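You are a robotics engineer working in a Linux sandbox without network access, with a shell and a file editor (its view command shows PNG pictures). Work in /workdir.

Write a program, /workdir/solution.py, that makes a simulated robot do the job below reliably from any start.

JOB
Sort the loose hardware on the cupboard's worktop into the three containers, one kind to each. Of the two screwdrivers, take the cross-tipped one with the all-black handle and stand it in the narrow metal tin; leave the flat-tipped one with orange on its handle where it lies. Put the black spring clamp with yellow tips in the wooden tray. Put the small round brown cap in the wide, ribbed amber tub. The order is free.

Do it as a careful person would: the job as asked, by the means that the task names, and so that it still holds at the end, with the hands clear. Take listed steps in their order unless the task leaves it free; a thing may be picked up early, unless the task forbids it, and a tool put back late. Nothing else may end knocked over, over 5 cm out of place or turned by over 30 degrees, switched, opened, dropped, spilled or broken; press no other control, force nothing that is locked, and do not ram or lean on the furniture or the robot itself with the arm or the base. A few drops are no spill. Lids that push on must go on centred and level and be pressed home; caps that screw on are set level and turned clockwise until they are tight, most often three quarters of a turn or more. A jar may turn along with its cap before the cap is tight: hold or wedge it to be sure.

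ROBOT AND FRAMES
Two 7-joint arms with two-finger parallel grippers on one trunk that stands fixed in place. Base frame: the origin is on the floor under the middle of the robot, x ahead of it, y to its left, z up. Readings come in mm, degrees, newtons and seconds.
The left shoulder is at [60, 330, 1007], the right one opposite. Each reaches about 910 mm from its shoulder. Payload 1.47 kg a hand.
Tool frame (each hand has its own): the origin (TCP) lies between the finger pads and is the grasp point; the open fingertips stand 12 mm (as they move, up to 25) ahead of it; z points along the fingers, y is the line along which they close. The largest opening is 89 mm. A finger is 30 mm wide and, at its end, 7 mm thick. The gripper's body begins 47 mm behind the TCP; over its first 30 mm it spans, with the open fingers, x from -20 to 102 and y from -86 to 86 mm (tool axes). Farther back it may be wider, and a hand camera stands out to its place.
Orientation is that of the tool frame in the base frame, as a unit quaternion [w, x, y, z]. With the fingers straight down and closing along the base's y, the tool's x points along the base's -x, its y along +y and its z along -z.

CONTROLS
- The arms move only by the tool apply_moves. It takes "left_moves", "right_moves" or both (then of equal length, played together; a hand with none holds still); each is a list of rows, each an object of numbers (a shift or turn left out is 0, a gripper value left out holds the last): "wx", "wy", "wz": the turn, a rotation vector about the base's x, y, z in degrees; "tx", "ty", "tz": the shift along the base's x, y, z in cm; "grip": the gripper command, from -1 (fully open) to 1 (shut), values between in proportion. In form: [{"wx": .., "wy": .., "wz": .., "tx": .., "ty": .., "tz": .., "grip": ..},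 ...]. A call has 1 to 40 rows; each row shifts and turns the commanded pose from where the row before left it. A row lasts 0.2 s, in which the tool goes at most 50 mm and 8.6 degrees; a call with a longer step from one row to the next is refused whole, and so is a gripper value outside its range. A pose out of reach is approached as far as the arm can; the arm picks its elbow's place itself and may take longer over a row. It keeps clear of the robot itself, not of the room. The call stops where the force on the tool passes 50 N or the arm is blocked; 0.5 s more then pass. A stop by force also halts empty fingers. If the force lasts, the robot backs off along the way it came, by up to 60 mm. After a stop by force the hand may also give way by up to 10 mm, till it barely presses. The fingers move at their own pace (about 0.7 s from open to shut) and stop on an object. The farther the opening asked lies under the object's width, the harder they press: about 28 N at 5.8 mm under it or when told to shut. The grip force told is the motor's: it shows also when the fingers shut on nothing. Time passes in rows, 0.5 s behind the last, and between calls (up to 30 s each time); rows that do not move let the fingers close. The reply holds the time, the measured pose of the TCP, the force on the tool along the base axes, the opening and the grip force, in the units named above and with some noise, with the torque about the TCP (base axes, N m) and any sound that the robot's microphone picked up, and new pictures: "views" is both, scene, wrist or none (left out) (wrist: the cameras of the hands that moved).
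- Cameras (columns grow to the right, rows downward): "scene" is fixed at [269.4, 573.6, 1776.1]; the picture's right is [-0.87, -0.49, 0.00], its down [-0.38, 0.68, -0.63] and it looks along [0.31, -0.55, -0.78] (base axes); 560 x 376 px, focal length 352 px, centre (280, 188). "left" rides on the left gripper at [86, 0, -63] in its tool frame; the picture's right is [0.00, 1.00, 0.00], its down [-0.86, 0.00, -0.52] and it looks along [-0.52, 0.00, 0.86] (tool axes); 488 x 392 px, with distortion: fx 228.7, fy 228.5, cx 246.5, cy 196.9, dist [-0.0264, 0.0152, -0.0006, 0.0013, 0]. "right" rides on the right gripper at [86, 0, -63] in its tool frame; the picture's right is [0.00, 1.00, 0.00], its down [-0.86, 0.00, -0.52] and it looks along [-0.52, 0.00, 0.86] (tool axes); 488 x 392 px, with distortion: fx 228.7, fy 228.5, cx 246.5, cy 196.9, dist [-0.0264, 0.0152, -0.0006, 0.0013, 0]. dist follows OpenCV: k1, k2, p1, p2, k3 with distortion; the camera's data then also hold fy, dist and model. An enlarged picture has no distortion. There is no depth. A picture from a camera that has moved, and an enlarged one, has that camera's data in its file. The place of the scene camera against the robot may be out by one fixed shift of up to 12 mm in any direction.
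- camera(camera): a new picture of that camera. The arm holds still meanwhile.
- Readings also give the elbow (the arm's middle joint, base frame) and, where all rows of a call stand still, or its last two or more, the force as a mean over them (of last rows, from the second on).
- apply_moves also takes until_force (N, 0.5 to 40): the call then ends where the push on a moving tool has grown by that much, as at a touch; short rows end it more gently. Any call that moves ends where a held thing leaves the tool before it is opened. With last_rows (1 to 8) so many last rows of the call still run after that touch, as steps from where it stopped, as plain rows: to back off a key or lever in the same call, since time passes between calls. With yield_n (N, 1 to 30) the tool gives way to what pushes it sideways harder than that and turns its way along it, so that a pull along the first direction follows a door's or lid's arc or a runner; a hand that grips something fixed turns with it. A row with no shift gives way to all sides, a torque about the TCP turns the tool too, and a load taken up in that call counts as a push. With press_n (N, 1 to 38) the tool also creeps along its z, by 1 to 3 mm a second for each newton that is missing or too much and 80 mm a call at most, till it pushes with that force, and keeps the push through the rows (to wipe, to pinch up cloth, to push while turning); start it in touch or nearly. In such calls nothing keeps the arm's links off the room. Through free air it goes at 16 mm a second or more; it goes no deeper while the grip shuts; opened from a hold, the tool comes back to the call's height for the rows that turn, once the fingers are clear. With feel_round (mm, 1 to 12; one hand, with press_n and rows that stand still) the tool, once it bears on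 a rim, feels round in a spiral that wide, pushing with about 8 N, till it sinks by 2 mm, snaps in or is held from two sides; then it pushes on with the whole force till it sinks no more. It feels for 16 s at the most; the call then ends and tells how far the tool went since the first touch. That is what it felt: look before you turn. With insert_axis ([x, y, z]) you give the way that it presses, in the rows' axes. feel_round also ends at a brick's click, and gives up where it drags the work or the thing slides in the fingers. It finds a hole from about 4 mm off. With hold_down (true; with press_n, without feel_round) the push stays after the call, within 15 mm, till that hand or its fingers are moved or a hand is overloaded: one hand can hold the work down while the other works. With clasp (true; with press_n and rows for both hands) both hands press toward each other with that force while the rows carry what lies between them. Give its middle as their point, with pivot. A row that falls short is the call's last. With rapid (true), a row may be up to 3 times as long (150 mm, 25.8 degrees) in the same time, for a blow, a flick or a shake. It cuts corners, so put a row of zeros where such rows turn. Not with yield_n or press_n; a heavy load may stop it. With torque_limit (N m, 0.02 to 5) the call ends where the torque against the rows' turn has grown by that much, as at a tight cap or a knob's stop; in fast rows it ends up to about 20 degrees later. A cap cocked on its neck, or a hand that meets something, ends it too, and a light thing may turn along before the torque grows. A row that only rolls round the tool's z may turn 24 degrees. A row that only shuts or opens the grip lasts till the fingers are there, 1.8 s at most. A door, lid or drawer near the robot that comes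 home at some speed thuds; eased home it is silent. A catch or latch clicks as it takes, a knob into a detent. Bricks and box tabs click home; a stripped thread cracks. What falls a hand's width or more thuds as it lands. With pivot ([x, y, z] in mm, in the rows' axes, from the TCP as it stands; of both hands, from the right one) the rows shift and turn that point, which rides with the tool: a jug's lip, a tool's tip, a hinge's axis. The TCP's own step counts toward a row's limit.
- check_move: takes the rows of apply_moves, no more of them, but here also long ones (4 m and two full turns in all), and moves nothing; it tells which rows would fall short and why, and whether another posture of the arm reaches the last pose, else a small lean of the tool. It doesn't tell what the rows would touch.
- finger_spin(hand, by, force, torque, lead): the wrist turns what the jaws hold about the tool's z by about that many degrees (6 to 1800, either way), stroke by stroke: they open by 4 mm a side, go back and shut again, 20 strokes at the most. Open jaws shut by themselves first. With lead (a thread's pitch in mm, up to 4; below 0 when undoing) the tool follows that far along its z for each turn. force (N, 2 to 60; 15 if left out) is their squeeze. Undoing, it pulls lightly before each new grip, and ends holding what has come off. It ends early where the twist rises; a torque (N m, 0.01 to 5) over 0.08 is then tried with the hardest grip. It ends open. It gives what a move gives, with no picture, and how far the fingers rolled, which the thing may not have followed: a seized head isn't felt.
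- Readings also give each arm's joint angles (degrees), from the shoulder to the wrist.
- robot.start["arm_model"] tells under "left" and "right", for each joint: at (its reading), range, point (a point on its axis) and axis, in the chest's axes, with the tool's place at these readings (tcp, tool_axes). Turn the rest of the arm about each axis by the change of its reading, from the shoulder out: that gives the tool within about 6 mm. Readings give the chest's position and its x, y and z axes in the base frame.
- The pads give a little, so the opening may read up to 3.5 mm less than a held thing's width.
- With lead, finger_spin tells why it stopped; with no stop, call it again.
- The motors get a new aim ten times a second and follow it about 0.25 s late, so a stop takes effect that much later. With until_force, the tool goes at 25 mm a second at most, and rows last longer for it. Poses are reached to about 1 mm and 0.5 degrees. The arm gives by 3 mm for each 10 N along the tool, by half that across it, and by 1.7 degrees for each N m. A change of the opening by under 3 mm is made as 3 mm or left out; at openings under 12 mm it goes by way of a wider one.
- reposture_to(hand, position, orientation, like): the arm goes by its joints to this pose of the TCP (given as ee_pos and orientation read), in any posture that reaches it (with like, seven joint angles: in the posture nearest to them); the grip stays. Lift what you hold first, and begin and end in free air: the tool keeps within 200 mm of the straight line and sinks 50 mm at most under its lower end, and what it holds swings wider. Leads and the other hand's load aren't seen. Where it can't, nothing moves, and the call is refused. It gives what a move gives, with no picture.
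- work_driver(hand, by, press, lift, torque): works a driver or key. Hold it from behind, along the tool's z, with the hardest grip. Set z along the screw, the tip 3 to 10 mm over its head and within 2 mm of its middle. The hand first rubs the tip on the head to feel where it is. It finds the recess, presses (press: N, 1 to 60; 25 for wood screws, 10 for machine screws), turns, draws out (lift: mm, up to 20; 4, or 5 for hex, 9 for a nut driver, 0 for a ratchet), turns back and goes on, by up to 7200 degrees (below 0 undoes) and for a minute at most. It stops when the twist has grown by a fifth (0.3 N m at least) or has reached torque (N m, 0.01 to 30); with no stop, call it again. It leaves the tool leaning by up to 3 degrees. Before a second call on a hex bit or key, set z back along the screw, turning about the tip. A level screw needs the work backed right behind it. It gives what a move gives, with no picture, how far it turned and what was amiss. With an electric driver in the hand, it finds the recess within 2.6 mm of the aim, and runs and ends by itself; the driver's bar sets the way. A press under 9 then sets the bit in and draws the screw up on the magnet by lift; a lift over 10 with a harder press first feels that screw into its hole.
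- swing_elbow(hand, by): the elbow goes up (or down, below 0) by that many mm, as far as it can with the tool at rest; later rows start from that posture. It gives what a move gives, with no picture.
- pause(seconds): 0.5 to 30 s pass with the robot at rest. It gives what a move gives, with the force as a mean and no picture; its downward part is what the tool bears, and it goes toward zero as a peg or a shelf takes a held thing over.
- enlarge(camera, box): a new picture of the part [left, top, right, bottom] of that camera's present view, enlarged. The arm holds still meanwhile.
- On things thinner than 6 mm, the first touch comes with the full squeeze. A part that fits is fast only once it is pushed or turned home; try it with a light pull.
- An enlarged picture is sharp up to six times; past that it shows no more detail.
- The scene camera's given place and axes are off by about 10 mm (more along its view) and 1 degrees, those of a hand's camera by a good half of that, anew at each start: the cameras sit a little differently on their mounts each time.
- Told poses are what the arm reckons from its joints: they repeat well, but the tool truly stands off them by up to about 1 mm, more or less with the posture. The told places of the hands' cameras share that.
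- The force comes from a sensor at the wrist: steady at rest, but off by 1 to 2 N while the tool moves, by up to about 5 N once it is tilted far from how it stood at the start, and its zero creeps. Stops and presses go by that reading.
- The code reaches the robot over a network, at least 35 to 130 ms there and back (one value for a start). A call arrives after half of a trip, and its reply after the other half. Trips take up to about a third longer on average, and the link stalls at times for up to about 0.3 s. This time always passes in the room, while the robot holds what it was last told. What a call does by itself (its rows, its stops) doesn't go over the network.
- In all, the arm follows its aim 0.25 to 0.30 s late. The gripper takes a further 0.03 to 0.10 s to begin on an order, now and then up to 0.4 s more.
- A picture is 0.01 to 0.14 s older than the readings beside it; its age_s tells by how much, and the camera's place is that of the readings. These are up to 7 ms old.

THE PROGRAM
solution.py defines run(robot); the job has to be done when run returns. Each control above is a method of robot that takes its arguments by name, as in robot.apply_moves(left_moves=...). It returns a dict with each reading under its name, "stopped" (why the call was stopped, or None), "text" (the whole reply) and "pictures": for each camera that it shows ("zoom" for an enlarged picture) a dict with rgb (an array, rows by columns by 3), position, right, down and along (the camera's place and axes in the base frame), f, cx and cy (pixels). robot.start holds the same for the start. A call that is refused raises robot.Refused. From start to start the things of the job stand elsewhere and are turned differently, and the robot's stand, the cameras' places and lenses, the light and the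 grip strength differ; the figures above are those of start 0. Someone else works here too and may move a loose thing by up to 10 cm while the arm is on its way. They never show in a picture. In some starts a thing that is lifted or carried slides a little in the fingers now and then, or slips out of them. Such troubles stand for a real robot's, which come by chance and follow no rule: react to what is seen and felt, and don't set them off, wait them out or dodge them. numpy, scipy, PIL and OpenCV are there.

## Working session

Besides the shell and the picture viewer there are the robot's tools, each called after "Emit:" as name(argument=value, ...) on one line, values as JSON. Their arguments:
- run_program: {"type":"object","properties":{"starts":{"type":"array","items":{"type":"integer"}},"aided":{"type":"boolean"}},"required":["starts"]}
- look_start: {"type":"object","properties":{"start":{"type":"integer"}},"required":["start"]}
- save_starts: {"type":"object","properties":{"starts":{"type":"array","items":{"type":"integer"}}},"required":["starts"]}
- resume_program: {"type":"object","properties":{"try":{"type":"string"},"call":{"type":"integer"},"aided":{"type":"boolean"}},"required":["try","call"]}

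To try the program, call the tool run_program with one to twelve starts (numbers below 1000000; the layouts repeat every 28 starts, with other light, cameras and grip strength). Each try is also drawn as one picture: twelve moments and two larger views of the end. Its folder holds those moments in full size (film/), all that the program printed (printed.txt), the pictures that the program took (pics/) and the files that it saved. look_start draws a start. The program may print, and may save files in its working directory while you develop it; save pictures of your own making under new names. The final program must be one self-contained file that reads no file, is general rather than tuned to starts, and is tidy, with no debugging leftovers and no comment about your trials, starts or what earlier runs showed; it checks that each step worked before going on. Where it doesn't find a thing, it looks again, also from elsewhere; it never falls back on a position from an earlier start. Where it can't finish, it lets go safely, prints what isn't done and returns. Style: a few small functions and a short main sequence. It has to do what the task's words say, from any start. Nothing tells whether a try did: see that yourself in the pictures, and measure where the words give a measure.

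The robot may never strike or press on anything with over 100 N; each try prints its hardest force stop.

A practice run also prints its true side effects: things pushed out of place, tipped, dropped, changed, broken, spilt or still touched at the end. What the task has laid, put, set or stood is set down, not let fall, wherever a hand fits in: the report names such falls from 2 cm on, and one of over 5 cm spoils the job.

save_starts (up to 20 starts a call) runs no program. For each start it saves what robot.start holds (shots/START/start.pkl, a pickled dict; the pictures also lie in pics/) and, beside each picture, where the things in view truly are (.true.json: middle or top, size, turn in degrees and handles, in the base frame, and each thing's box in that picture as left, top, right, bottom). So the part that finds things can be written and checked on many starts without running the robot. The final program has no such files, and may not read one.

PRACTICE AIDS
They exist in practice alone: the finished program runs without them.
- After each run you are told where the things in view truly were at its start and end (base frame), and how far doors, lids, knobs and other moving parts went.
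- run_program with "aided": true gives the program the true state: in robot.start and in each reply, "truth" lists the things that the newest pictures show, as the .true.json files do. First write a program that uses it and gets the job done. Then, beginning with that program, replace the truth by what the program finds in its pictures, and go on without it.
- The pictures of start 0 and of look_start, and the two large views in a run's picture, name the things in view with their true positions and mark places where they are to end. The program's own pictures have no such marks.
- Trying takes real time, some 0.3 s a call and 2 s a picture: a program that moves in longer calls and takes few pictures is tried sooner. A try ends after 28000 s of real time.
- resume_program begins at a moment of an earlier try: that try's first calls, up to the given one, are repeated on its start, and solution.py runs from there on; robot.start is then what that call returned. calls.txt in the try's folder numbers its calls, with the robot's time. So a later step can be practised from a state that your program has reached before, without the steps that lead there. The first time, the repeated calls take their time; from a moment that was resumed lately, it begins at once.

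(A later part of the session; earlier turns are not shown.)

```bash
cd /workdir; mkdir -p my; cat > my/tab.py <<'E'
import json,pickle,glob,numpy as np
from PIL import Image, ImageDraw
for s in range(40):
    try: st=pickle.load(open(f'shots/{s}/start.pkl','rb'))
    except: continue
    th={}
    for c in ['left','right','scene']:
        for t in json.load(open(f'shots/{s}/pics/000_{c}.true.json'))['things']: th[t['name']]=t
    print(s, 'L',st['left_ee_pos'],'R',st['right_ee_pos'], 'chest',st['chest position'], 'cam',st['pictures']['scene']['position'])
    for n,t in th.items(): print('    ',n,t.get('centre',t.get('top')),t['size'],t['yaw'],t.get('tilt'),t.get('foot_top_z'),t.get('handles'))
E
python3 my/tab.py
```

```text
0 L [365.3, 140.8, 1163.3] R [344.2, -186.9, 1228.2] chest [-0.2, -0.2, 1006.9] cam [ 269.4  573.6 1776.1]
     cross screwdriver [529.0, -65.0, 865.0] [204.0, 34.0, 31.0] 90.0 0 [850.0, 881.0] [[530.0, -121.0, 865.0]]
     swab tin [690.0, -90.0, 853.0] [40.0, 40.0] 90.0 None None None
     spring clamp [516.0, 336.0, 863.0] [152.0, 43.0, 23.0] 85.0 2 [850.0, 876.0] [[534.0, 297.0, 862.0]]
     wooden tray [710.0, 90.0, 858.0] [190.0, 150.0] 88.0 None None None
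     lid [570.0, -240.0, 858.0] [38.0, 38.0, 16.0] 90.0 0 [850.0, 866.0] None
1 L [353.2, 169.2, 1237.4] R [379.2, -97.1, 1168.4] chest [0.1, -0.0, 1007.1] cam [ 422.9 -688.4 1567.9]
     cross screwdriver [558.0, 53.0, 865.0] [204.0, 34.0, 31.0] -68.0 0 [850.0, 881.0] [[537.0, 105.0, 865.0]]
     swab tin [716.0, 0.0, 900.0] [64.0, 64.0, 100.0] 90.0 0 [850.0, 950.0] None
     spring clamp [503.0, 362.0, 863.0] [152.0, 43.0, 23.0] -105.0 2 [850.0, 876.0] [[492.0, 403.0, 862.0]]
     wooden tray [736.0, 180.0, 858.0] [190.0, 150.0] 88.0 None None None
     lid [596.0, -150.0, 858.0] [38.0, 38.0, 16.0] 90.0 0 [850.0, 866.0] None
2 L [377.4, 103.7, 1223.1] R [365.5, -141.1, 1174.6] chest [-0.1, 0.1, 1007.2] cam [ 367.1 -661.2 1679.2]
     cross screwdriver [460.0, -65.0, 865.0] [204.0, 34.0, 31.0] 153.0 0 [850.0, 881.0] [[511.0, -90.0, 865.0]]
     swab tin [625.0, -50.0, 900.0] [64.0, 64.0, 100.0] 90.0 0 [850.0, 950.0] None
     spring clamp [436.0, 229.0, 863.0] [152.0, 43.0, 23.0] -69.0 2 [850.0, 877.0] [[402.0, 256.0, 862.0]]
     wooden tray [645.0, 130.0, 875.0] [210.0, 170.0, 50.0] 90.0 0 [850.0, 900.0] None
     lid [505.0, -200.0, 858.0] [38.0, 38.0, 16.0] 90.0 0 [850.0, 866.0] None
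     wax tub [787.0, -252.0, 862.0] [120.0, 120.0] -87.0 None None None
3 L [347.8, 179.9, 1165.5] R [364.6, -142.2, 1185.9] chest [0.1, -0.0, 1007.0] cam [ 783.8 -605.  1690.4]
     cross screwdriver [510.0, 55.0, 865.0] [204.0, 34.0, 31.0] 90.0 0 [850.0, 881.0] [[510.0, -1.0, 865.0]]
     swab tin [640.0, 35.0, 900.0] [64.0, 64.0, 100.0] 90.0 0 [850.0, 950.0] None
     spring clamp [547.0, 383.0, 863.0] [152.0, 43.0, 23.0] -4.0 2 [850.0, 876.0] [[509.0, 363.0, 862.0]]
     wooden tray [660.0, 215.0, 875.0] [210.0, 170.0, 50.0] 90.0 0 [850.0, 900.0] None
     lid [520.0, -115.0, 858.0] [38.0, 38.0, 16.0] 90.0 0 [850.0, 866.0] None
     wax tub [782.0, -232.0, 862.0] [120.0, 120.0] 134.0 None None None
4 L [457.1, 72.4, 1154.5] R [314.9, -233.7, 1240.6] chest [0.0, -0.0, 1007.1] cam [ 659.3 -834.3 1518. ]
     cross screwdriver [460.0, -107.0, 865.0] [204.0, 34.0, 31.0] 90.0 0 [850.0, 881.0] [[460.0, -163.0, 865.0]]
     swab tin [590.0, -127.0, 900.0] [64.0, 64.0, 100.0] 90.0 0 [850.0, 950.0] None
     spring clamp [461.0, 138.0, 863.0] [152.0, 43.0, 23.0] 78.0 2 [850.0, 876.0] [[475.0, 98.0, 862.0]]
     wooden tray [610.0, 53.0, 875.0] [210.0, 170.0, 50.0] 90.0 0 [850.0, 900.0] None
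     lid [470.0, -277.0, 858.0] [38.0, 38.0, 16.0] 90.0 0 [850.0, 866.0] None
5 L [369.3, 129.2, 1250.1] R [354.2, -167.7, 1180.0] chest [-0.0, 0.0, 1006.8] cam [ 641.9 -557.6 1759.5]
     cross screwdriver [529.0, -17.0, 865.0] [204.0, 34.0, 31.0] -80.0 0 [850.0, 881.0] [[519.0, 39.0, 865.0]]
     swab tin [690.0, -64.0, 853.0] [40.0, 40.0] 90.0 None None None
     spring clamp [600.0, 382.0, 863.0] [152.0, 43.0, 23.0] -46.0 2 [850.0, 876.0] [[559.0, 393.0, 862.0]]
     wooden tray [710.0, 116.0, 858.0] [190.0, 150.0] 88.0 None None None
     lid [570.0, -214.0, 858.0] [38.0, 38.0, 16.0] 90.0 0 [850.0, 866.0] None
     wax tub [806.0, -246.0, 862.0] [120.0, 120.0] -5.0 None None None
6 L [367.1, 135.0, 1233.7] R [351.4, -173.4, 1195.0] chest [0.0, 0.0, 1006.9] cam [ 489.9 -809.2 1523.2]
     cross screwdriver [450.0, -180.0, 865.0] [204.0, 34.0, 31.0] 95.0 0 [850.0, 881.0] [[455.0, -236.0, 865.0]]
     swab tin [654.0, -50.0, 900.0] [64.0, 64.0, 100.0] 90.0 0 [850.0, 950.0] None
     spring clamp [494.0, 262.0, 863.0] [152.0, 43.0, 23.0] 148.0 2 [850.0, 876.0] [[537.0, 261.0, 862.0]]
     wooden tray [674.0, 130.0, 858.0] [190.0, 150.0] 88.0 None None None
     lid [534.0, -200.0, 858.0] [38.0, 38.0, 16.0] 90.0 0 [850.0, 866.0] None
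7 L [384.3, 76.8, 1176.8] R [323.0, -221.1, 1197.0] chest [-0.0, 0.0, 1006.8] cam [ 682.6 -530.3 1752.8]
     cross screwdriver [396.0, -206.0, 865.0] [204.0, 34.0, 31.0] 96.0 0 [850.0, 881.0] [[402.0, -262.0, 865.0]]
     swab tin [590.0, -152.0, 900.0] [64.0, 64.0, 100.0] 90.0 0 [850.0, 950.0] None
     spring clamp [532.0, 208.0, 863.0] [152.0, 43.0, 23.0] 4.0 2 [850.0, 876.0] [[497.0, 184.0, 862.0]]
     wooden tray [610.0, 28.0, 875.0] [210.0, 170.0, 50.0] 90.0 0 [850.0, 900.0] None
     lid [470.0, -302.0, 858.0] [38.0, 38.0, 16.0] 90.0 0 [850.0, 866.0] None
     wax tub [630.0, -312.0, 862.0] [120.0, 120.0] 90.0 None None None
     amber glue tub [630.0, -312.0, 907.0] [184.0, 184.0, 115.0] 90.0 0 [850.0, 965.0] None
8 L [347.9, 179.4, 1200.5] R [312.7, -71.2, 1236.5] chest [-0.0, -0.2, 1007.1] cam [ 689.6 -537.8 1725.6]
     cross screwdriver [517.0, 77.0, 865.0] [204.0, 34.0, 31.0] 79.0 0 [850.0, 881.0] [[506.0, 22.0, 865.0]]
     swab tin [640.0, 42.0, 900.0] [64.0, 64.0, 100.0] 90.0 0 [850.0, 950.0] None
     spring clamp [463.0, 283.0, 864.0] [152.0, 43.0, 23.0] -89.0 7 [845.0, 883.0] [[440.0, 319.0, 860.0]]
     wooden tray [660.0, 222.0, 858.0] [190.0, 150.0] 88.0 None None None
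     lid [520.0, -108.0, 858.0] [38.0, 38.0, 16.0] 90.0 0 [850.0, 866.0] None
     wax tub [787.0, -156.0, 862.0] [120.0, 120.0] -128.0 None None None
9 L [358.2, 159.2, 1247.8] R [369.4, -130.3, 1154.3] chest [0.2, -0.0, 1006.9] cam [ 650.6 -718.6 1585.2]
     cross screwdriver [510.0, 79.0, 865.0] [204.0, 34.0, 31.0] 90.0 0 [850.0, 881.0] [[510.0, 23.0, 865.0]]
     swab tin [640.0, 59.0, 900.0] [64.0, 64.0, 100.0] 90.0 0 [850.0, 950.0] None
     spring clamp [479.0, 318.0, 863.0] [152.0, 43.0, 23.0] 126.0 2 [850.0, 876.0] [[518.0, 301.0, 862.0]]
     wooden tray [660.0, 239.0, 858.0] [190.0, 150.0] 88.0 None None None
     lid [520.0, -91.0, 858.0] [38.0, 38.0, 16.0] 90.0 0 [850.0, 866.0] None
     wax tub [821.0, -219.0, 862.0] [120.0, 120.0] -12.0 None None None
10 L [374.9, 113.0, 1233.9] R [352.8, -169.8, 1196.9] chest [-0.1, -0.0, 1007.1] cam [ 346.1 -589.5 1679. ]
     cross screwdriver [547.0, -251.0, 865.0] [204.0, 34.0, 31.0] 82.0 0 [850.0, 881.0] [[540.0, -307.0, 865.0]]
     swab tin [750.0, -100.0, 853.0] [40.0, 40.0] 90.0 None None None
     spring clamp [678.0, 299.0, 863.0] [152.0, 43.0, 23.0] 9.0 2 [850.0, 876.0] [[645.0, 271.0, 862.0]]
     wooden tray [770.0, 80.0, 858.0] [190.0, 150.0] 88.0 None None None
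     lid [630.0, -250.0, 858.0] [38.0, 38.0, 16.0] 90.0 0 [850.0, 866.0] None
     wax tub [766.0, -264.0, 862.0] [120.0, 120.0] -7.0 None None None
11 L [354.4, 166.6, 1234.5] R [363.8, -145.3, 1231.6] chest [-0.0, 0.0, 1007.3] cam [ 112.8 -973.  1899.9]
     cross screwdriver [463.0, 48.0, 865.0] [204.0, 34.0, 31.0] 83.0 0 [850.0, 881.0] [[456.0, -8.0, 865.0]]
     swab tin [590.0, -36.0, 900.0] [64.0, 64.0, 100.0] 90.0 0 [850.0, 950.0] None
     spring clamp [438.0, 316.0, 864.0] [152.0, 43.0, 23.0] -163.0 4 [849.0, 878.0] [[466.0, 347.0, 861.0]]
     wooden tray [610.0, 144.0, 875.0] [210.0, 170.0, 50.0] 90.0 0 [850.0, 900.0] None
     lid [470.0, -186.0, 858.0] [38.0, 38.0, 16.0] 90.0 0 [850.0, 866.0] None
12 L [375.1, 113.2, 1151.8] R [351.4, -172.5, 1243.3] chest [-0.1, 0.1, 1007.0] cam [ 726.6 -524.5 1820.6]
     cross screwdriver [460.0, -10.0, 865.0] [204.0, 34.0, 31.0] -99.0 0 [850.0, 881.0] [[469.0, 46.0, 865.0]]
     swab tin [643.0, -50.0, 900.0] [64.0, 64.0, 100.0] 90.0 0 [850.0, 950.0] None
     spring clamp [420.0, 271.0, 864.0] [152.0, 43.0, 23.0] -62.0 4 [849.0, 879.0] [[384.0, 293.0, 861.0]]
     wooden tray [663.0, 130.0, 875.0] [210.0, 170.0, 50.0] 90.0 0 [850.0, 900.0] None
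     lid [523.0, -200.0, 858.0] [38.0, 38.0, 16.0] 90.0 0 [850.0, 866.0] None
     wax tub [767.0, -292.0, 862.0] [120.0, 120.0] 103.0 None None None
13 L [364.6, 145.2, 1239.8] R [347.7, -181.5, 1235.6] chest [0.1, -0.0, 1007.1] cam [ 791.3 -564.2 1747.5]
     cross screwdriver [484.0, -94.0, 865.0] [204.0, 34.0, 31.0] -120.0 0 [850.0, 881.0] [[513.0, -45.0, 865.0]]
     swab tin [640.0, -111.0, 853.0] [40.0, 40.0] 90.0 None None None
     spring clamp [479.0, 261.0, 863.0] [152.0, 43.0, 23.0] 31.0 2 [850.0, 876.0] [[459.0, 223.0, 862.0]]
     wooden tray [660.0, 69.0, 858.0] [190.0, 150.0] 88.0 None None None
     lid [520.0, -261.0, 858.0] [38.0, 38.0, 16.0] 90.0 0 [850.0, 866.0] None
     wax tub [781.0, -287.0, 862.0] [120.0, 120.0] 4.0 None None None
14 L [359.7, 156.6, 1193.2] R [369.5, -130.3, 1142.1] chest [0.0, -0.1, 1006.9] cam [ 683.7  612.8 1784.7]
     cross screwdriver [460.0, 24.0, 865.0] [204.0, 34.0, 31.0] 90.0 0 [850.0, 881.0] [[460.0, -32.0, 865.0]]
     swab tin [590.0, 4.0, 900.0] [64.0, 64.0, 100.0] 90.0 0 [850.0, 950.0] None
     spring clamp [560.0, 358.0, 863.0] [152.0, 43.0, 23.0] -160.0 3 [849.0, 877.0] [[587.0, 391.0, 862.0]]
     wooden tray [610.0, 184.0, 875.0] [210.0, 170.0, 50.0] 90.0 0 [850.0, 900.0] None
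     lid [470.0, -146.0, 858.0] [38.0, 38.0, 16.0] 90.0 0 [850.0, 866.0] None
15 L [348.9, 176.9, 1151.9] R [360.7, -153.5, 1225.2] chest [-0.1, 0.2, 1007.0] cam [ 686.2 -605.2 1612.7]
     cross screwdriver [483.0, 24.0, 865.0] [204.0, 34.0, 31.0] -72.0 0 [850.0, 881.0] [[465.0, 78.0, 865.0]]
     swab tin [640.0, 7.0, 900.0] [64.0, 64.0, 100.0] 90.0 0 [850.0, 950.0] None
     spring clamp [531.0, 385.0, 863.0] [152.0, 43.0, 23.0] 4.0 2 [850.0, 876.0] [[496.0, 360.0, 862.0]]
     wooden tray [660.0, 187.0, 875.0] [210.0, 170.0, 50.0] 90.0 0 [850.0, 900.0] None
     lid [520.0, -143.0, 858.0] [38.0, 38.0, 16.0] 90.0 0 [850.0, 866.0] None
     wax tub [743.0, -172.0, 862.0] [120.0, 120.0] -171.0 None None None
16 L [385.6, 68.8, 1213.8] R [343.6, -187.3, 1205.0] chest [0.2, -0.0, 1007.0] cam [ 519.5 -759.8 1608.4]
     cross screwdriver [487.0, -124.0, 865.0] [204.0, 34.0, 31.0] 100.0 0 [850.0, 881.0] [[497.0, -179.0, 865.0]]
     swab tin [640.0, -167.0, 900.0] [64.0, 64.0, 100.0] 90.0 0 [850.0, 950.0] None
     spring clamp [507.0, 306.0, 863.0] [152.0, 43.0, 23.0] 60.0 2 [850.0, 876.0] [[508.0, 264.0, 862.0]]
     wooden tray [660.0, 13.0, 875.0] [210.0, 170.0, 50.0] 90.0 0 [850.0, 900.0] None
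     lid [520.0, -317.0, 858.0] [38.0, 38.0, 16.0] 90.0 0 [850.0, 866.0] None
     wax tub [796.0, -298.0, 862.0] [120.0, 120.0] 7.0 None None None
17 L [368.9, 131.6, 1217.5] R [354.4, -166.0, 1193.7] chest [-0.1, 0.1, 1006.9] cam [ 456.8 -688.9 1644.2]
     cross screwdriver [479.0, -4.0, 865.0] [204.0, 34.0, 31.0] 77.0 0 [850.0, 881.0] [[467.0, -59.0, 865.0]]
     swab tin [640.0, -41.0, 900.0] [64.0, 64.0, 100.0] 90.0 0 [850.0, 950.0] None
     spring clamp [459.0, 199.0, 864.0] [152.0, 43.0, 23.0] -78.0 7 [845.0, 883.0] [[430.0, 230.0, 859.0]]
     wooden tray [660.0, 139.0, 858.0] [190.0, 150.0] 88.0 None None None
     lid [520.0, -191.0, 858.0] [38.0, 38.0, 16.0] 90.0 0 [850.0, 866.0] None
     wax tub [740.0, -242.0, 862.0] [120.0, 120.0] -111.0 None None None
18 L [376.5, 107.5, 1191.2] R [344.3, -185.3, 1216.9] chest [-0.0, 0.0, 1007.0] cam [ 529.4 -790.7 1483.8]
     cross screwdriver [467.0, -149.0, 865.0] [204.0, 34.0, 31.0] 95.0 0 [850.0, 881.0] [[472.0, -205.0, 865.0]]
     swab tin [590.0, -142.0, 900.0] [64.0, 64.0, 100.0] 90.0 0 [850.0, 950.0] None
     spring clamp [575.0, 233.0, 863.0] [152.0, 43.0, 23.0] -167.0 2 [850.0, 876.0] [[606.0, 262.0, 862.0]]
     wooden tray [610.0, 38.0, 875.0] [210.0, 170.0, 50.0] 90.0 0 [850.0, 900.0] None
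     lid [470.0, -292.0, 858.0] [38.0, 38.0, 16.0] 90.0 0 [850.0, 866.0] None
     amber glue tub [630.0, -302.0, 907.0] [184.0, 184.0, 115.0] 90.0 0 [850.0, 965.0] None
19 L [347.5, 180.4, 1224.1] R [372.3, -121.5, 1169.1] chest [0.1, 0.1, 1007.2] cam [ 557.8 -504.7 1834.9]
     cross screwdriver [425.0, 70.0, 865.0] [204.0, 34.0, 31.0] 77.0 0 [850.0, 881.0] [[412.0, 15.0, 865.0]]
     swab tin [590.0, -30.0, 900.0] [64.0, 64.0, 100.0] 90.0 0 [850.0, 950.0] None
     spring clamp [535.0, 404.0, 863.0] [152.0, 43.0, 23.0] 81.0 2 [850.0, 876.0] [[551.0, 364.0, 862.0]]
     wooden tray [610.0, 150.0, 875.0] [210.0, 170.0, 50.0] 90.0 0 [850.0, 900.0] None
     lid [470.0, -180.0, 858.0] [38.0, 38.0, 16.0] 90.0 0 [850.0, 866.0] None
     wax tub [728.0, -253.0, 862.0] [120.0, 120.0] -70.0 None None None
20 L [375.3, 109.7, 1230.2] R [337.3, -198.7, 1144.8] chest [0.0, 0.1, 1007.2] cam [ 726.  -618.8 1781. ]
     cross screwdriver [515.0, 0.0, 865.0] [204.0, 34.0, 31.0] 84.0 0 [850.0, 881.0] [[509.0, -56.0, 865.0]]
     swab tin [640.0, -65.0, 900.0] [64.0, 64.0, 100.0] 90.0 0 [850.0, 950.0] None
     spring clamp [474.0, 248.0, 863.0] [152.0, 43.0, 23.0] -46.0 3 [849.0, 877.0] [[433.0, 259.0, 862.0]]
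     wooden tray [660.0, 115.0, 858.0] [190.0, 150.0] 88.0 None None None
     lid [520.0, -215.0, 858.0] [38.0, 38.0, 16.0] 90.0 0 [850.0, 866.0] None
     wax tub [799.0, -323.0, 862.0] [120.0, 120.0] -73.0 None None None
21 L [363.5, 145.3, 1211.7] R [356.1, -163.3, 1187.4] chest [0.0, 0.1, 1006.8] cam [ 535.4 -675.7 1655.5]
     cross screwdriver [465.0, -70.0, 865.0] [204.0, 34.0, 31.0] -75.0 0 [850.0, 881.0] [[451.0, -15.0, 865.0]]
     swab tin [693.0, 0.0, 853.0] [40.0, 40.0] 90.0 None None None
     spring clamp [626.0, 328.0, 863.0] [152.0, 43.0, 23.0] 175.0 2 [850.0, 876.0] [[664.0, 346.0, 862.0]]
     wooden tray [713.0, 180.0, 858.0] [190.0, 150.0] 88.0 None None None
     lid [573.0, -150.0, 858.0] [38.0, 38.0, 16.0] 90.0 0 [850.0, 866.0] None
     wax tub [759.0, -239.0, 862.0] [120.0, 120.0] -75.0 None None None
22 L [375.9, 109.4, 1188.0] R [346.3, -182.4, 1239.9] chest [-0.0, -0.0, 1006.9] cam [ 393.4 -789.1 1532.4]
     cross screwdriver [508.0, -95.0, 865.0] [204.0, 34.0, 31.0] -102.0 0 [850.0, 881.0] [[520.0, -40.0, 865.0]]
     swab tin [690.0, -93.0, 853.0] [40.0, 40.0] 90.0 None None None
     spring clamp [530.0, 171.0, 863.0] [152.0, 43.0, 23.0] -39.0 3 [850.0, 877.0] [[487.0, 177.0, 862.0]]
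     wooden tray [710.0, 87.0, 858.0] [190.0, 150.0] 88.0 None None None
     lid [570.0, -243.0, 858.0] [38.0, 38.0, 16.0] 90.0 0 [850.0, 866.0] None
23 L [385.6, 68.8, 1182.6] R [363.1, -287.3, 1148.8] chest [-0.2, 0.1, 1007.0] cam [ 755.9 -534.1 1734.5]
     cross screwdriver [451.0, -98.0, 865.0] [204.0, 34.0, 31.0] 109.0 0 [850.0, 881.0] [[469.0, -152.0, 865.0]]
     swab tin [590.0, -140.0, 900.0] [64.0, 64.0, 100.0] 90.0 0 [850.0, 950.0] None
     spring clamp [448.0, 143.0, 863.0] [152.0, 43.0, 23.0] -124.0 2 [850.0, 876.0] [[450.0, 185.0, 862.0]]
     wooden tray [610.0, 40.0, 875.0] [210.0, 170.0, 50.0] 90.0 0 [850.0, 900.0] None
     lid [470.0, -290.0, 858.0] [38.0, 38.0, 16.0] 90.0 0 [850.0, 866.0] None
     wax tub [656.0, -313.0, 862.0] [120.0, 120.0] 98.0 None None None
     amber glue tub [656.0, -313.0, 907.0] [184.0, 184.0, 115.0] 98.0 0 [850.0, 965.0] None
     teaspoon [500.0, -550.0, 857.0] [140.0, 29.0, 14.0] 170.0 0 [850.0, 864.0] [[519.0, -553.0, 857.0]]
24 L [378.0, 103.6, 1231.9] R [343.4, -190.0, 1160.5] chest [0.0, 0.0, 1007.1] cam [ 490.   524.6 1736.1]
     cross screwdriver [460.0, -84.0, 865.0] [204.0, 34.0, 31.0] 90.0 0 [850.0, 881.0] [[460.0, -140.0, 865.0]]
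     swab tin [590.0, -104.0, 900.0] [64.0, 64.0, 100.0] 90.0 0 [850.0, 950.0] None
     spring clamp [437.0, 227.0, 863.0] [152.0, 43.0, 23.0] -49.0 2 [850.0, 877.0] [[397.0, 240.0, 862.0]]
     wooden tray [610.0, 76.0, 875.0] [210.0, 170.0, 50.0] 90.0 0 [850.0, 900.0] None
     lid [470.0, -254.0, 858.0] [38.0, 38.0, 16.0] 90.0 0 [850.0, 866.0] None
     amber glue tub [630.0, -264.0, 907.0] [184.0, 184.0, 115.0] 90.0 0 [850.0, 965.0] None
25 L [369.6, 129.7, 1243.3] R [340.8, -192.7, 1228.8] chest [0.1, 0.1, 1007.0] cam [ 566.6 -714.1 1555. ]
     cross screwdriver [431.0, -64.0, 865.0] [204.0, 34.0, 31.0] 58.0 0 [850.0, 881.0] [[401.0, -112.0, 865.0]]
     swab tin [590.0, -93.0, 900.0] [64.0, 64.0, 100.0] 90.0 0 [850.0, 950.0] None
     spring clamp [434.0, 162.0, 863.0] [152.0, 43.0, 23.0] -175.0 2 [850.0, 876.0] [[469.0, 187.0, 862.0]]
     wooden tray [610.0, 87.0, 875.0] [210.0, 170.0, 50.0] 90.0 0 [850.0, 900.0] None
     lid [470.0, -243.0, 858.0] [38.0, 38.0, 16.0] 90.0 0 [850.0, 866.0] None
     wax tub [630.0, -253.0, 862.0] [120.0, 120.0] 90.0 None None None
     amber glue tub [630.0, -253.0, 907.0] [184.0, 184.0, 115.0] 90.0 0 [850.0, 965.0] None
26 L [383.3, 81.9, 1196.8] R [333.0, -205.4, 1152.2] chest [0.1, -0.0, 1007.1] cam [ 495.3 -708.3 1746.9]
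     cross screwdriver [457.0, -167.0, 865.0] [204.0, 34.0, 31.0] 81.0 0 [850.0, 881.0] [[449.0, -223.0, 865.0]]
     swab tin [640.0, -151.0, 900.0] [64.0, 64.0, 100.0] 90.0 0 [850.0, 950.0] None
     spring clamp [524.0, 230.0, 863.0] [152.0, 43.0, 23.0] -78.0 2 [850.0, 876.0] [[495.0, 261.0, 862.0]]
     wooden tray [660.0, 29.0, 875.0] [210.0, 170.0, 50.0] 90.0 0 [850.0, 900.0] None
     lid [520.0, -301.0, 858.0] [38.0, 38.0, 16.0] 90.0 0 [850.0, 866.0] None
     wax tub [809.0, -335.0, 862.0] [120.0, 120.0] -70.0 None None None
27 L [381.0, 88.5, 1198.6] R [353.1, -169.4, 1191.5] chest [-0.0, -0.0, 1006.9] cam [ 734.8 -537.  1804.8]
     cross screwdriver [530.0, -65.0, 865.0] [204.0, 34.0, 31.0] -87.0 0 [850.0, 881.0] [[527.0, -8.0, 865.0]]
     swab tin [640.0, -88.0, 900.0] [64.0, 64.0, 100.0] 90.0 0 [850.0, 950.0] None
     spring clamp [459.0, 253.0, 863.0] [152.0, 43.0, 23.0] 76.0 2 [850.0, 876.0] [[472.0, 212.0, 862.0]]
     wooden tray [660.0, 92.0, 875.0] [210.0, 170.0, 50.0] 90.0 0 [850.0, 900.0] None
     lid [520.0, -238.0, 858.0] [38.0, 38.0, 16.0] 90.0 0 [850.0, 866.0] None
     wax tub [812.0, -251.0, 862.0] [120.0, 120.0] 151.0 None None None
28 L [356.0, 163.2, 1171.9] R [365.3, -141.4, 1186.1] chest [0.0, 0.0, 1007.0] cam [ 461.2 -766.1 1537.9]
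     cross screwdriver [529.0, -65.0, 865.0] [204.0, 34.0, 31.0] 90.0 0 [850.0, 881.0] [[529.0, -121.0, 865.0]]
     swab tin [690.0, -90.0, 900.0] [64.0, 64.0, 100.0] 90.0 0 [850.0, 950.0] None
     spring clamp [516.0, 336.0, 863.0] [152.0, 43.0, 23.0] 85.0 2 [850.0, 876.0] [[534.0, 297.0, 862.0]]
     wooden tray [710.0, 90.0, 858.0] [190.0, 150.0] 88.0 None None None
     lid [570.0, -240.0, 858.0] [38.0, 38.0, 16.0] 90.0 0 [850.0, 866.0] None
29 L [349.2, 176.6, 1177.6] R [363.6, -145.6, 1251.6] chest [0.1, 0.1, 1007.0] cam [ 666.8 -972.7 1773.1]
     cross screwdriver [558.0, 53.0, 865.0] [204.0, 34.0, 31.0] -68.0 0 [850.0, 881.0] [[537.0, 105.0, 865.0]]
     swab tin [716.0, 0.0, 853.0] [40.0, 40.0] 90.0 None None None
     spring clamp [503.0, 362.0, 863.0] [152.0, 43.0, 23.0] -105.0 2 [850.0, 876.0] [[492.0, 403.0, 862.0]]
     wooden tray [736.0, 180.0, 858.0] [190.0, 150.0] 88.0 None None None
     lid [596.0, -150.0, 858.0] [38.0, 38.0, 16.0] 90.0 0 [850.0, 866.0] None
30 L [366.4, 139.2, 1236.2] R [354.7, -165.8, 1216.4] chest [0.1, -0.1, 1007.1] cam [ 766.5 -573.  1733. ]
     cross screwdriver [460.0, -65.0, 865.0] [204.0, 34.0, 31.0] 153.0 0 [850.0, 881.0] [[511.0, -90.0, 865.0]]
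     swab tin [625.0, -50.0, 900.0] [64.0, 64.0, 100.0] 90.0 0 [850.0, 950.0] None
     spring clamp [435.0, 229.0, 863.0] [152.0, 43.0, 23.0] -69.0 2 [850.0, 877.0] [[402.0, 256.0, 862.0]]
     wooden tray [645.0, 130.0, 858.0] [190.0, 150.0] 88.0 None None None
     lid [505.0, -200.0, 858.0] [38.0, 38.0, 16.0] 90.0 0 [850.0, 866.0] None
     wax tub [787.0, -252.0, 862.0] [120.0, 120.0] -87.0 None None None
31 L [341.7, 191.8, 1209.6] R [369.3, -129.2, 1209.9] chest [0.1, -0.0, 1007.0] cam [ 802.6 -631.1 1655.3]
     cross screwdriver [510.0, 55.0, 865.0] [204.0, 34.0, 31.0] 90.0 0 [850.0, 881.0] [[510.0, -1.0, 865.0]]
     swab tin [640.0, 35.0, 900.0] [64.0, 64.0, 100.0] 90.0 0 [850.0, 950.0] None
     spring clamp [547.0, 383.0, 863.0] [152.0, 43.0, 23.0] -4.0 2 [850.0, 876.0] [[509.0, 363.0, 862.0]]
     wooden tray [660.0, 215.0, 858.0] [190.0, 150.0] 88.0 None None None
     lid [520.0, -115.0, 858.0] [38.0, 38.0, 16.0] 90.0 0 [850.0, 866.0] None
     wax tub [782.0, -232.0, 862.0] [120.0, 120.0] 134.0 None None None
32 L [386.0, 68.3, 1190.0] R [308.7, -241.1, 1189.5] chest [-0.0, 0.0, 1007.0] cam [ 655.1 -623.3 1757.6]
     cross screwdriver [460.0, -107.0, 865.0] [204.0, 34.0, 31.0] 90.0 0 [850.0, 881.0] [[460.0, -163.0, 865.0]]
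     swab tin [590.0, -127.0, 900.0] [64.0, 64.0, 100.0] 90.0 0 [850.0, 950.0] None
     spring clamp [461.0, 138.0, 863.0] [152.0, 43.0, 23.0] 78.0 2 [850.0, 876.0] [[475.0, 98.0, 862.0]]
     wooden tray [610.0, 53.0, 875.0] [210.0, 170.0, 50.0] 90.0 0 [850.0, 900.0] None
     lid [470.0, -277.0, 858.0] [38.0, 38.0, 16.0] 90.0 0 [850.0, 866.0] None
     wax tub [786.0, -281.0, 862.0] [120.0, 120.0] 67.0 None None None
33 L [370.1, 129.7, 1156.1] R [363.8, -146.5, 1218.5] chest [-0.2, -0.0, 1007.0] cam [ 768.8 -487.7 1794.2]
     cross screwdriver [529.0, -17.0, 865.0] [204.0, 34.0, 31.0] -80.0 0 [850.0, 881.0] [[519.0, 39.0, 865.0]]
     swab tin [690.0, -64.0, 853.0] [40.0, 40.0] 90.0 None None None
     spring clamp [600.0, 382.0, 863.0] [152.0, 43.0, 23.0] -46.0 2 [850.0, 876.0] [[559.0, 393.0, 862.0]]
     wooden tray [710.0, 116.0, 875.0] [210.0, 170.0, 50.0] 90.0 0 [850.0, 900.0] None
     lid [570.0, -214.0, 858.0] [38.0, 38.0, 16.0] 90.0 0 [850.0, 866.0] None
     wax tub [806.0, -246.0, 862.0] [120.0, 120.0] -5.0 None None None
34 L [360.8, 151.6, 1248.3] R [353.1, -168.3, 1246.1] chest [-0.1, 0.0, 1007.0] cam [ 587.  -807.7 1519.5]
     cross screwdriver [450.0, -180.0, 865.0] [204.0, 34.0, 31.0] 95.0 0 [850.0, 881.0] [[455.0, -236.0, 865.0]]
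     swab tin [654.0, -50.0, 853.0] [40.0, 40.0] 90.0 None None None
     spring clamp [494.0, 262.0, 863.0] [152.0, 43.0, 23.0] 148.0 2 [850.0, 876.0] [[537.0, 261.0, 862.0]]
     wooden tray [674.0, 130.0, 858.0] [190.0, 150.0] 88.0 None None None
     lid [534.0, -200.0, 858.0] [38.0, 38.0, 16.0] 90.0 0 [850.0, 866.0] None
35 L [381.6, 88.3, 1226.7] R [336.5, -200.3, 1181.9] chest [0.1, 0.1, 1007.0] cam [ 689.1 -499.2 1770.6]
     cross screwdriver [396.0, -206.0, 865.0] [204.0, 34.0, 31.0] 96.0 0 [850.0, 881.0] [[402.0, -262.0, 865.0]]
     swab tin [590.0, -152.0, 900.0] [64.0, 64.0, 100.0] 90.0 0 [850.0, 950.0] None
     spring clamp [532.0, 208.0, 863.0] [152.0, 43.0, 23.0] 4.0 2 [850.0, 876.0] [[497.0, 184.0, 862.0]]
     wooden tray [610.0, 28.0, 875.0] [210.0, 170.0, 50.0] 90.0 0 [850.0, 900.0] None
     lid [470.0, -302.0, 858.0] [38.0, 38.0, 16.0] 90.0 0 [850.0, 866.0] None
     wax tub [630.0, -312.0, 862.0] [120.0, 120.0] 90.0 None None None
     amber glue tub [630.0, -312.0, 907.0] [184.0, 184.0, 115.0] 90.0 0 [850.0, 965.0] None
36 L [349.4, 177.1, 1213.0] R [313.4, -65.2, 1236.4] chest [-0.1, 0.1, 1006.9] cam [ 792.6 -416.  1790. ]
     cross screwdriver [517.0, 77.0, 865.0] [204.0, 34.0, 31.0] 79.0 0 [850.0, 881.0] [[506.0, 22.0, 865.0]]
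     swab tin [640.0, 42.0, 853.0] [40.0, 40.0] 90.0 None None None
     spring clamp [463.0, 283.0, 864.0] [152.0, 43.0, 23.0] -89.0 7 [845.0, 883.0] [[440.0, 319.0, 860.0]]
     wooden tray [660.0, 222.0, 858.0] [190.0, 150.0] 88.0 None None None
     lid [520.0, -108.0, 858.0] [38.0, 38.0, 16.0] 90.0 0 [850.0, 866.0] None
     wax tub [787.0, -156.0, 862.0] [120.0, 120.0] -128.0 None None None
37 L [330.9, 210.2, 1195.5] R [374.2, -116.6, 1230.8] chest [-0.0, -0.1, 1006.9] cam [ 565.3 -696.5 1623. ]
     cross screwdriver [510.0, 79.0, 865.0] [204.0, 34.0, 31.0] 90.0 0 [850.0, 881.0] [[510.0, 23.0, 865.0]]
     swab tin [640.0, 59.0, 853.0] [40.0, 40.0] 90.0 None None None
     spring clamp [479.0, 318.0, 863.0] [152.0, 43.0, 23.0] 126.0 2 [850.0, 876.0] [[518.0, 301.0, 862.0]]
     wooden tray [660.0, 239.0, 858.0] [190.0, 150.0] 88.0 None None None
     lid [520.0, -91.0, 858.0] [38.0, 38.0, 16.0] 90.0 0 [850.0, 866.0] None
     wax tub [821.0, -219.0, 862.0] [120.0, 120.0] -12.0 None None None
38 L [379.9, 95.2, 1223.0] R [348.7, -177.1, 1195.1] chest [-0.1, -0.1, 1007.2] cam [ 593.6 -534.1 1763.4]
     cross screwdriver [547.0, -251.0, 865.0] [204.0, 34.0, 31.0] 82.0 0 [850.0, 881.0] [[540.0, -307.0, 865.0]]
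     swab tin [750.0, -100.0, 853.0] [40.0, 40.0] 90.0 None None None
     spring clamp [678.0, 299.0, 863.0] [152.0, 43.0, 23.0] 9.0 2 [850.0, 876.0] [[645.0, 271.0, 862.0]]
     wooden tray [770.0, 80.0, 858.0] [190.0, 150.0] 88.0 None None None
     lid [630.0, -250.0, 858.0] [38.0, 38.0, 16.0] 90.0 0 [850.0, 866.0] None
     wax tub [766.0, -264.0, 862.0] [120.0, 120.0] -7.0 None None None
39 L [375.6, 109.7, 1225.6] R [356.6, -160.0, 1192.6] chest [-0.0, 0.1, 1007.1] cam [ 637.9 -699.  1771. ]
     cross screwdriver [463.0, 48.0, 865.0] [204.0, 34.0, 31.0] 83.0 0 [850.0, 881.0] [[456.0, -8.0, 865.0]]
     swab tin [590.0, -36.0, 900.0] [64.0, 64.0, 100.0] 90.0 0 [850.0, 950.0] None
     spring clamp [438.0, 316.0, 864.0] [152.0, 43.0, 23.0] -163.0 4 [849.0, 878.0] [[466.0, 347.0, 861.0]]
     wooden tray [610.0, 144.0, 875.0] [210.0, 170.0, 50.0] 90.0 0 [850.0, 900.0] None
     lid [470.0, -186.0, 858.0] [38.0, 38.0, 16.0] 90.0 0 [850.0, 866.0] None
     wax tub [800.0, -341.0, 862.0] [120.0, 120.0] 57.0 None None None
```

```bash
cd /workdir; cat > my/mont.py <<'E'
import pickle,numpy as np,sys
from PIL import Image, ImageDraw
def mont(starts,cams,name,cols):
    ims=[]
    for s in starts:
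        st=pickle.load(open(f'shots/{s}/start.pkl','rb'))
        for c in cams:
            im=Image.fromarray(st['pictures'][c]['rgb']); ImageDraw.Draw(im).text((5,5),f'{s} {c}',fill=(255,0,0)); ims.append(im)
    w=max(i.width for i in ims);h=max(i.height for i in ims)
    M=Image.new('RGB',(w*cols,h*((len(ims)+cols-1)//cols)))
    for k,i in enumerate(ims): M.paste(i,((k%cols)*w,(k//cols)*h))
    M.save(name)
mont(range(0,12),['scene'],'my/m_s0.png',3)
mont(range(12,24),['scene'],'my/m_s1.png',3)
mont(range(0,12),['right'],'my/m_r0.png',4)
mont(range(12,24),['right'],'my/m_r1.png',4)
mont(range(0,12),['left'],'my/m_l0.png',4)
E
python3 my/mont.py
```

```text
(no output)
```

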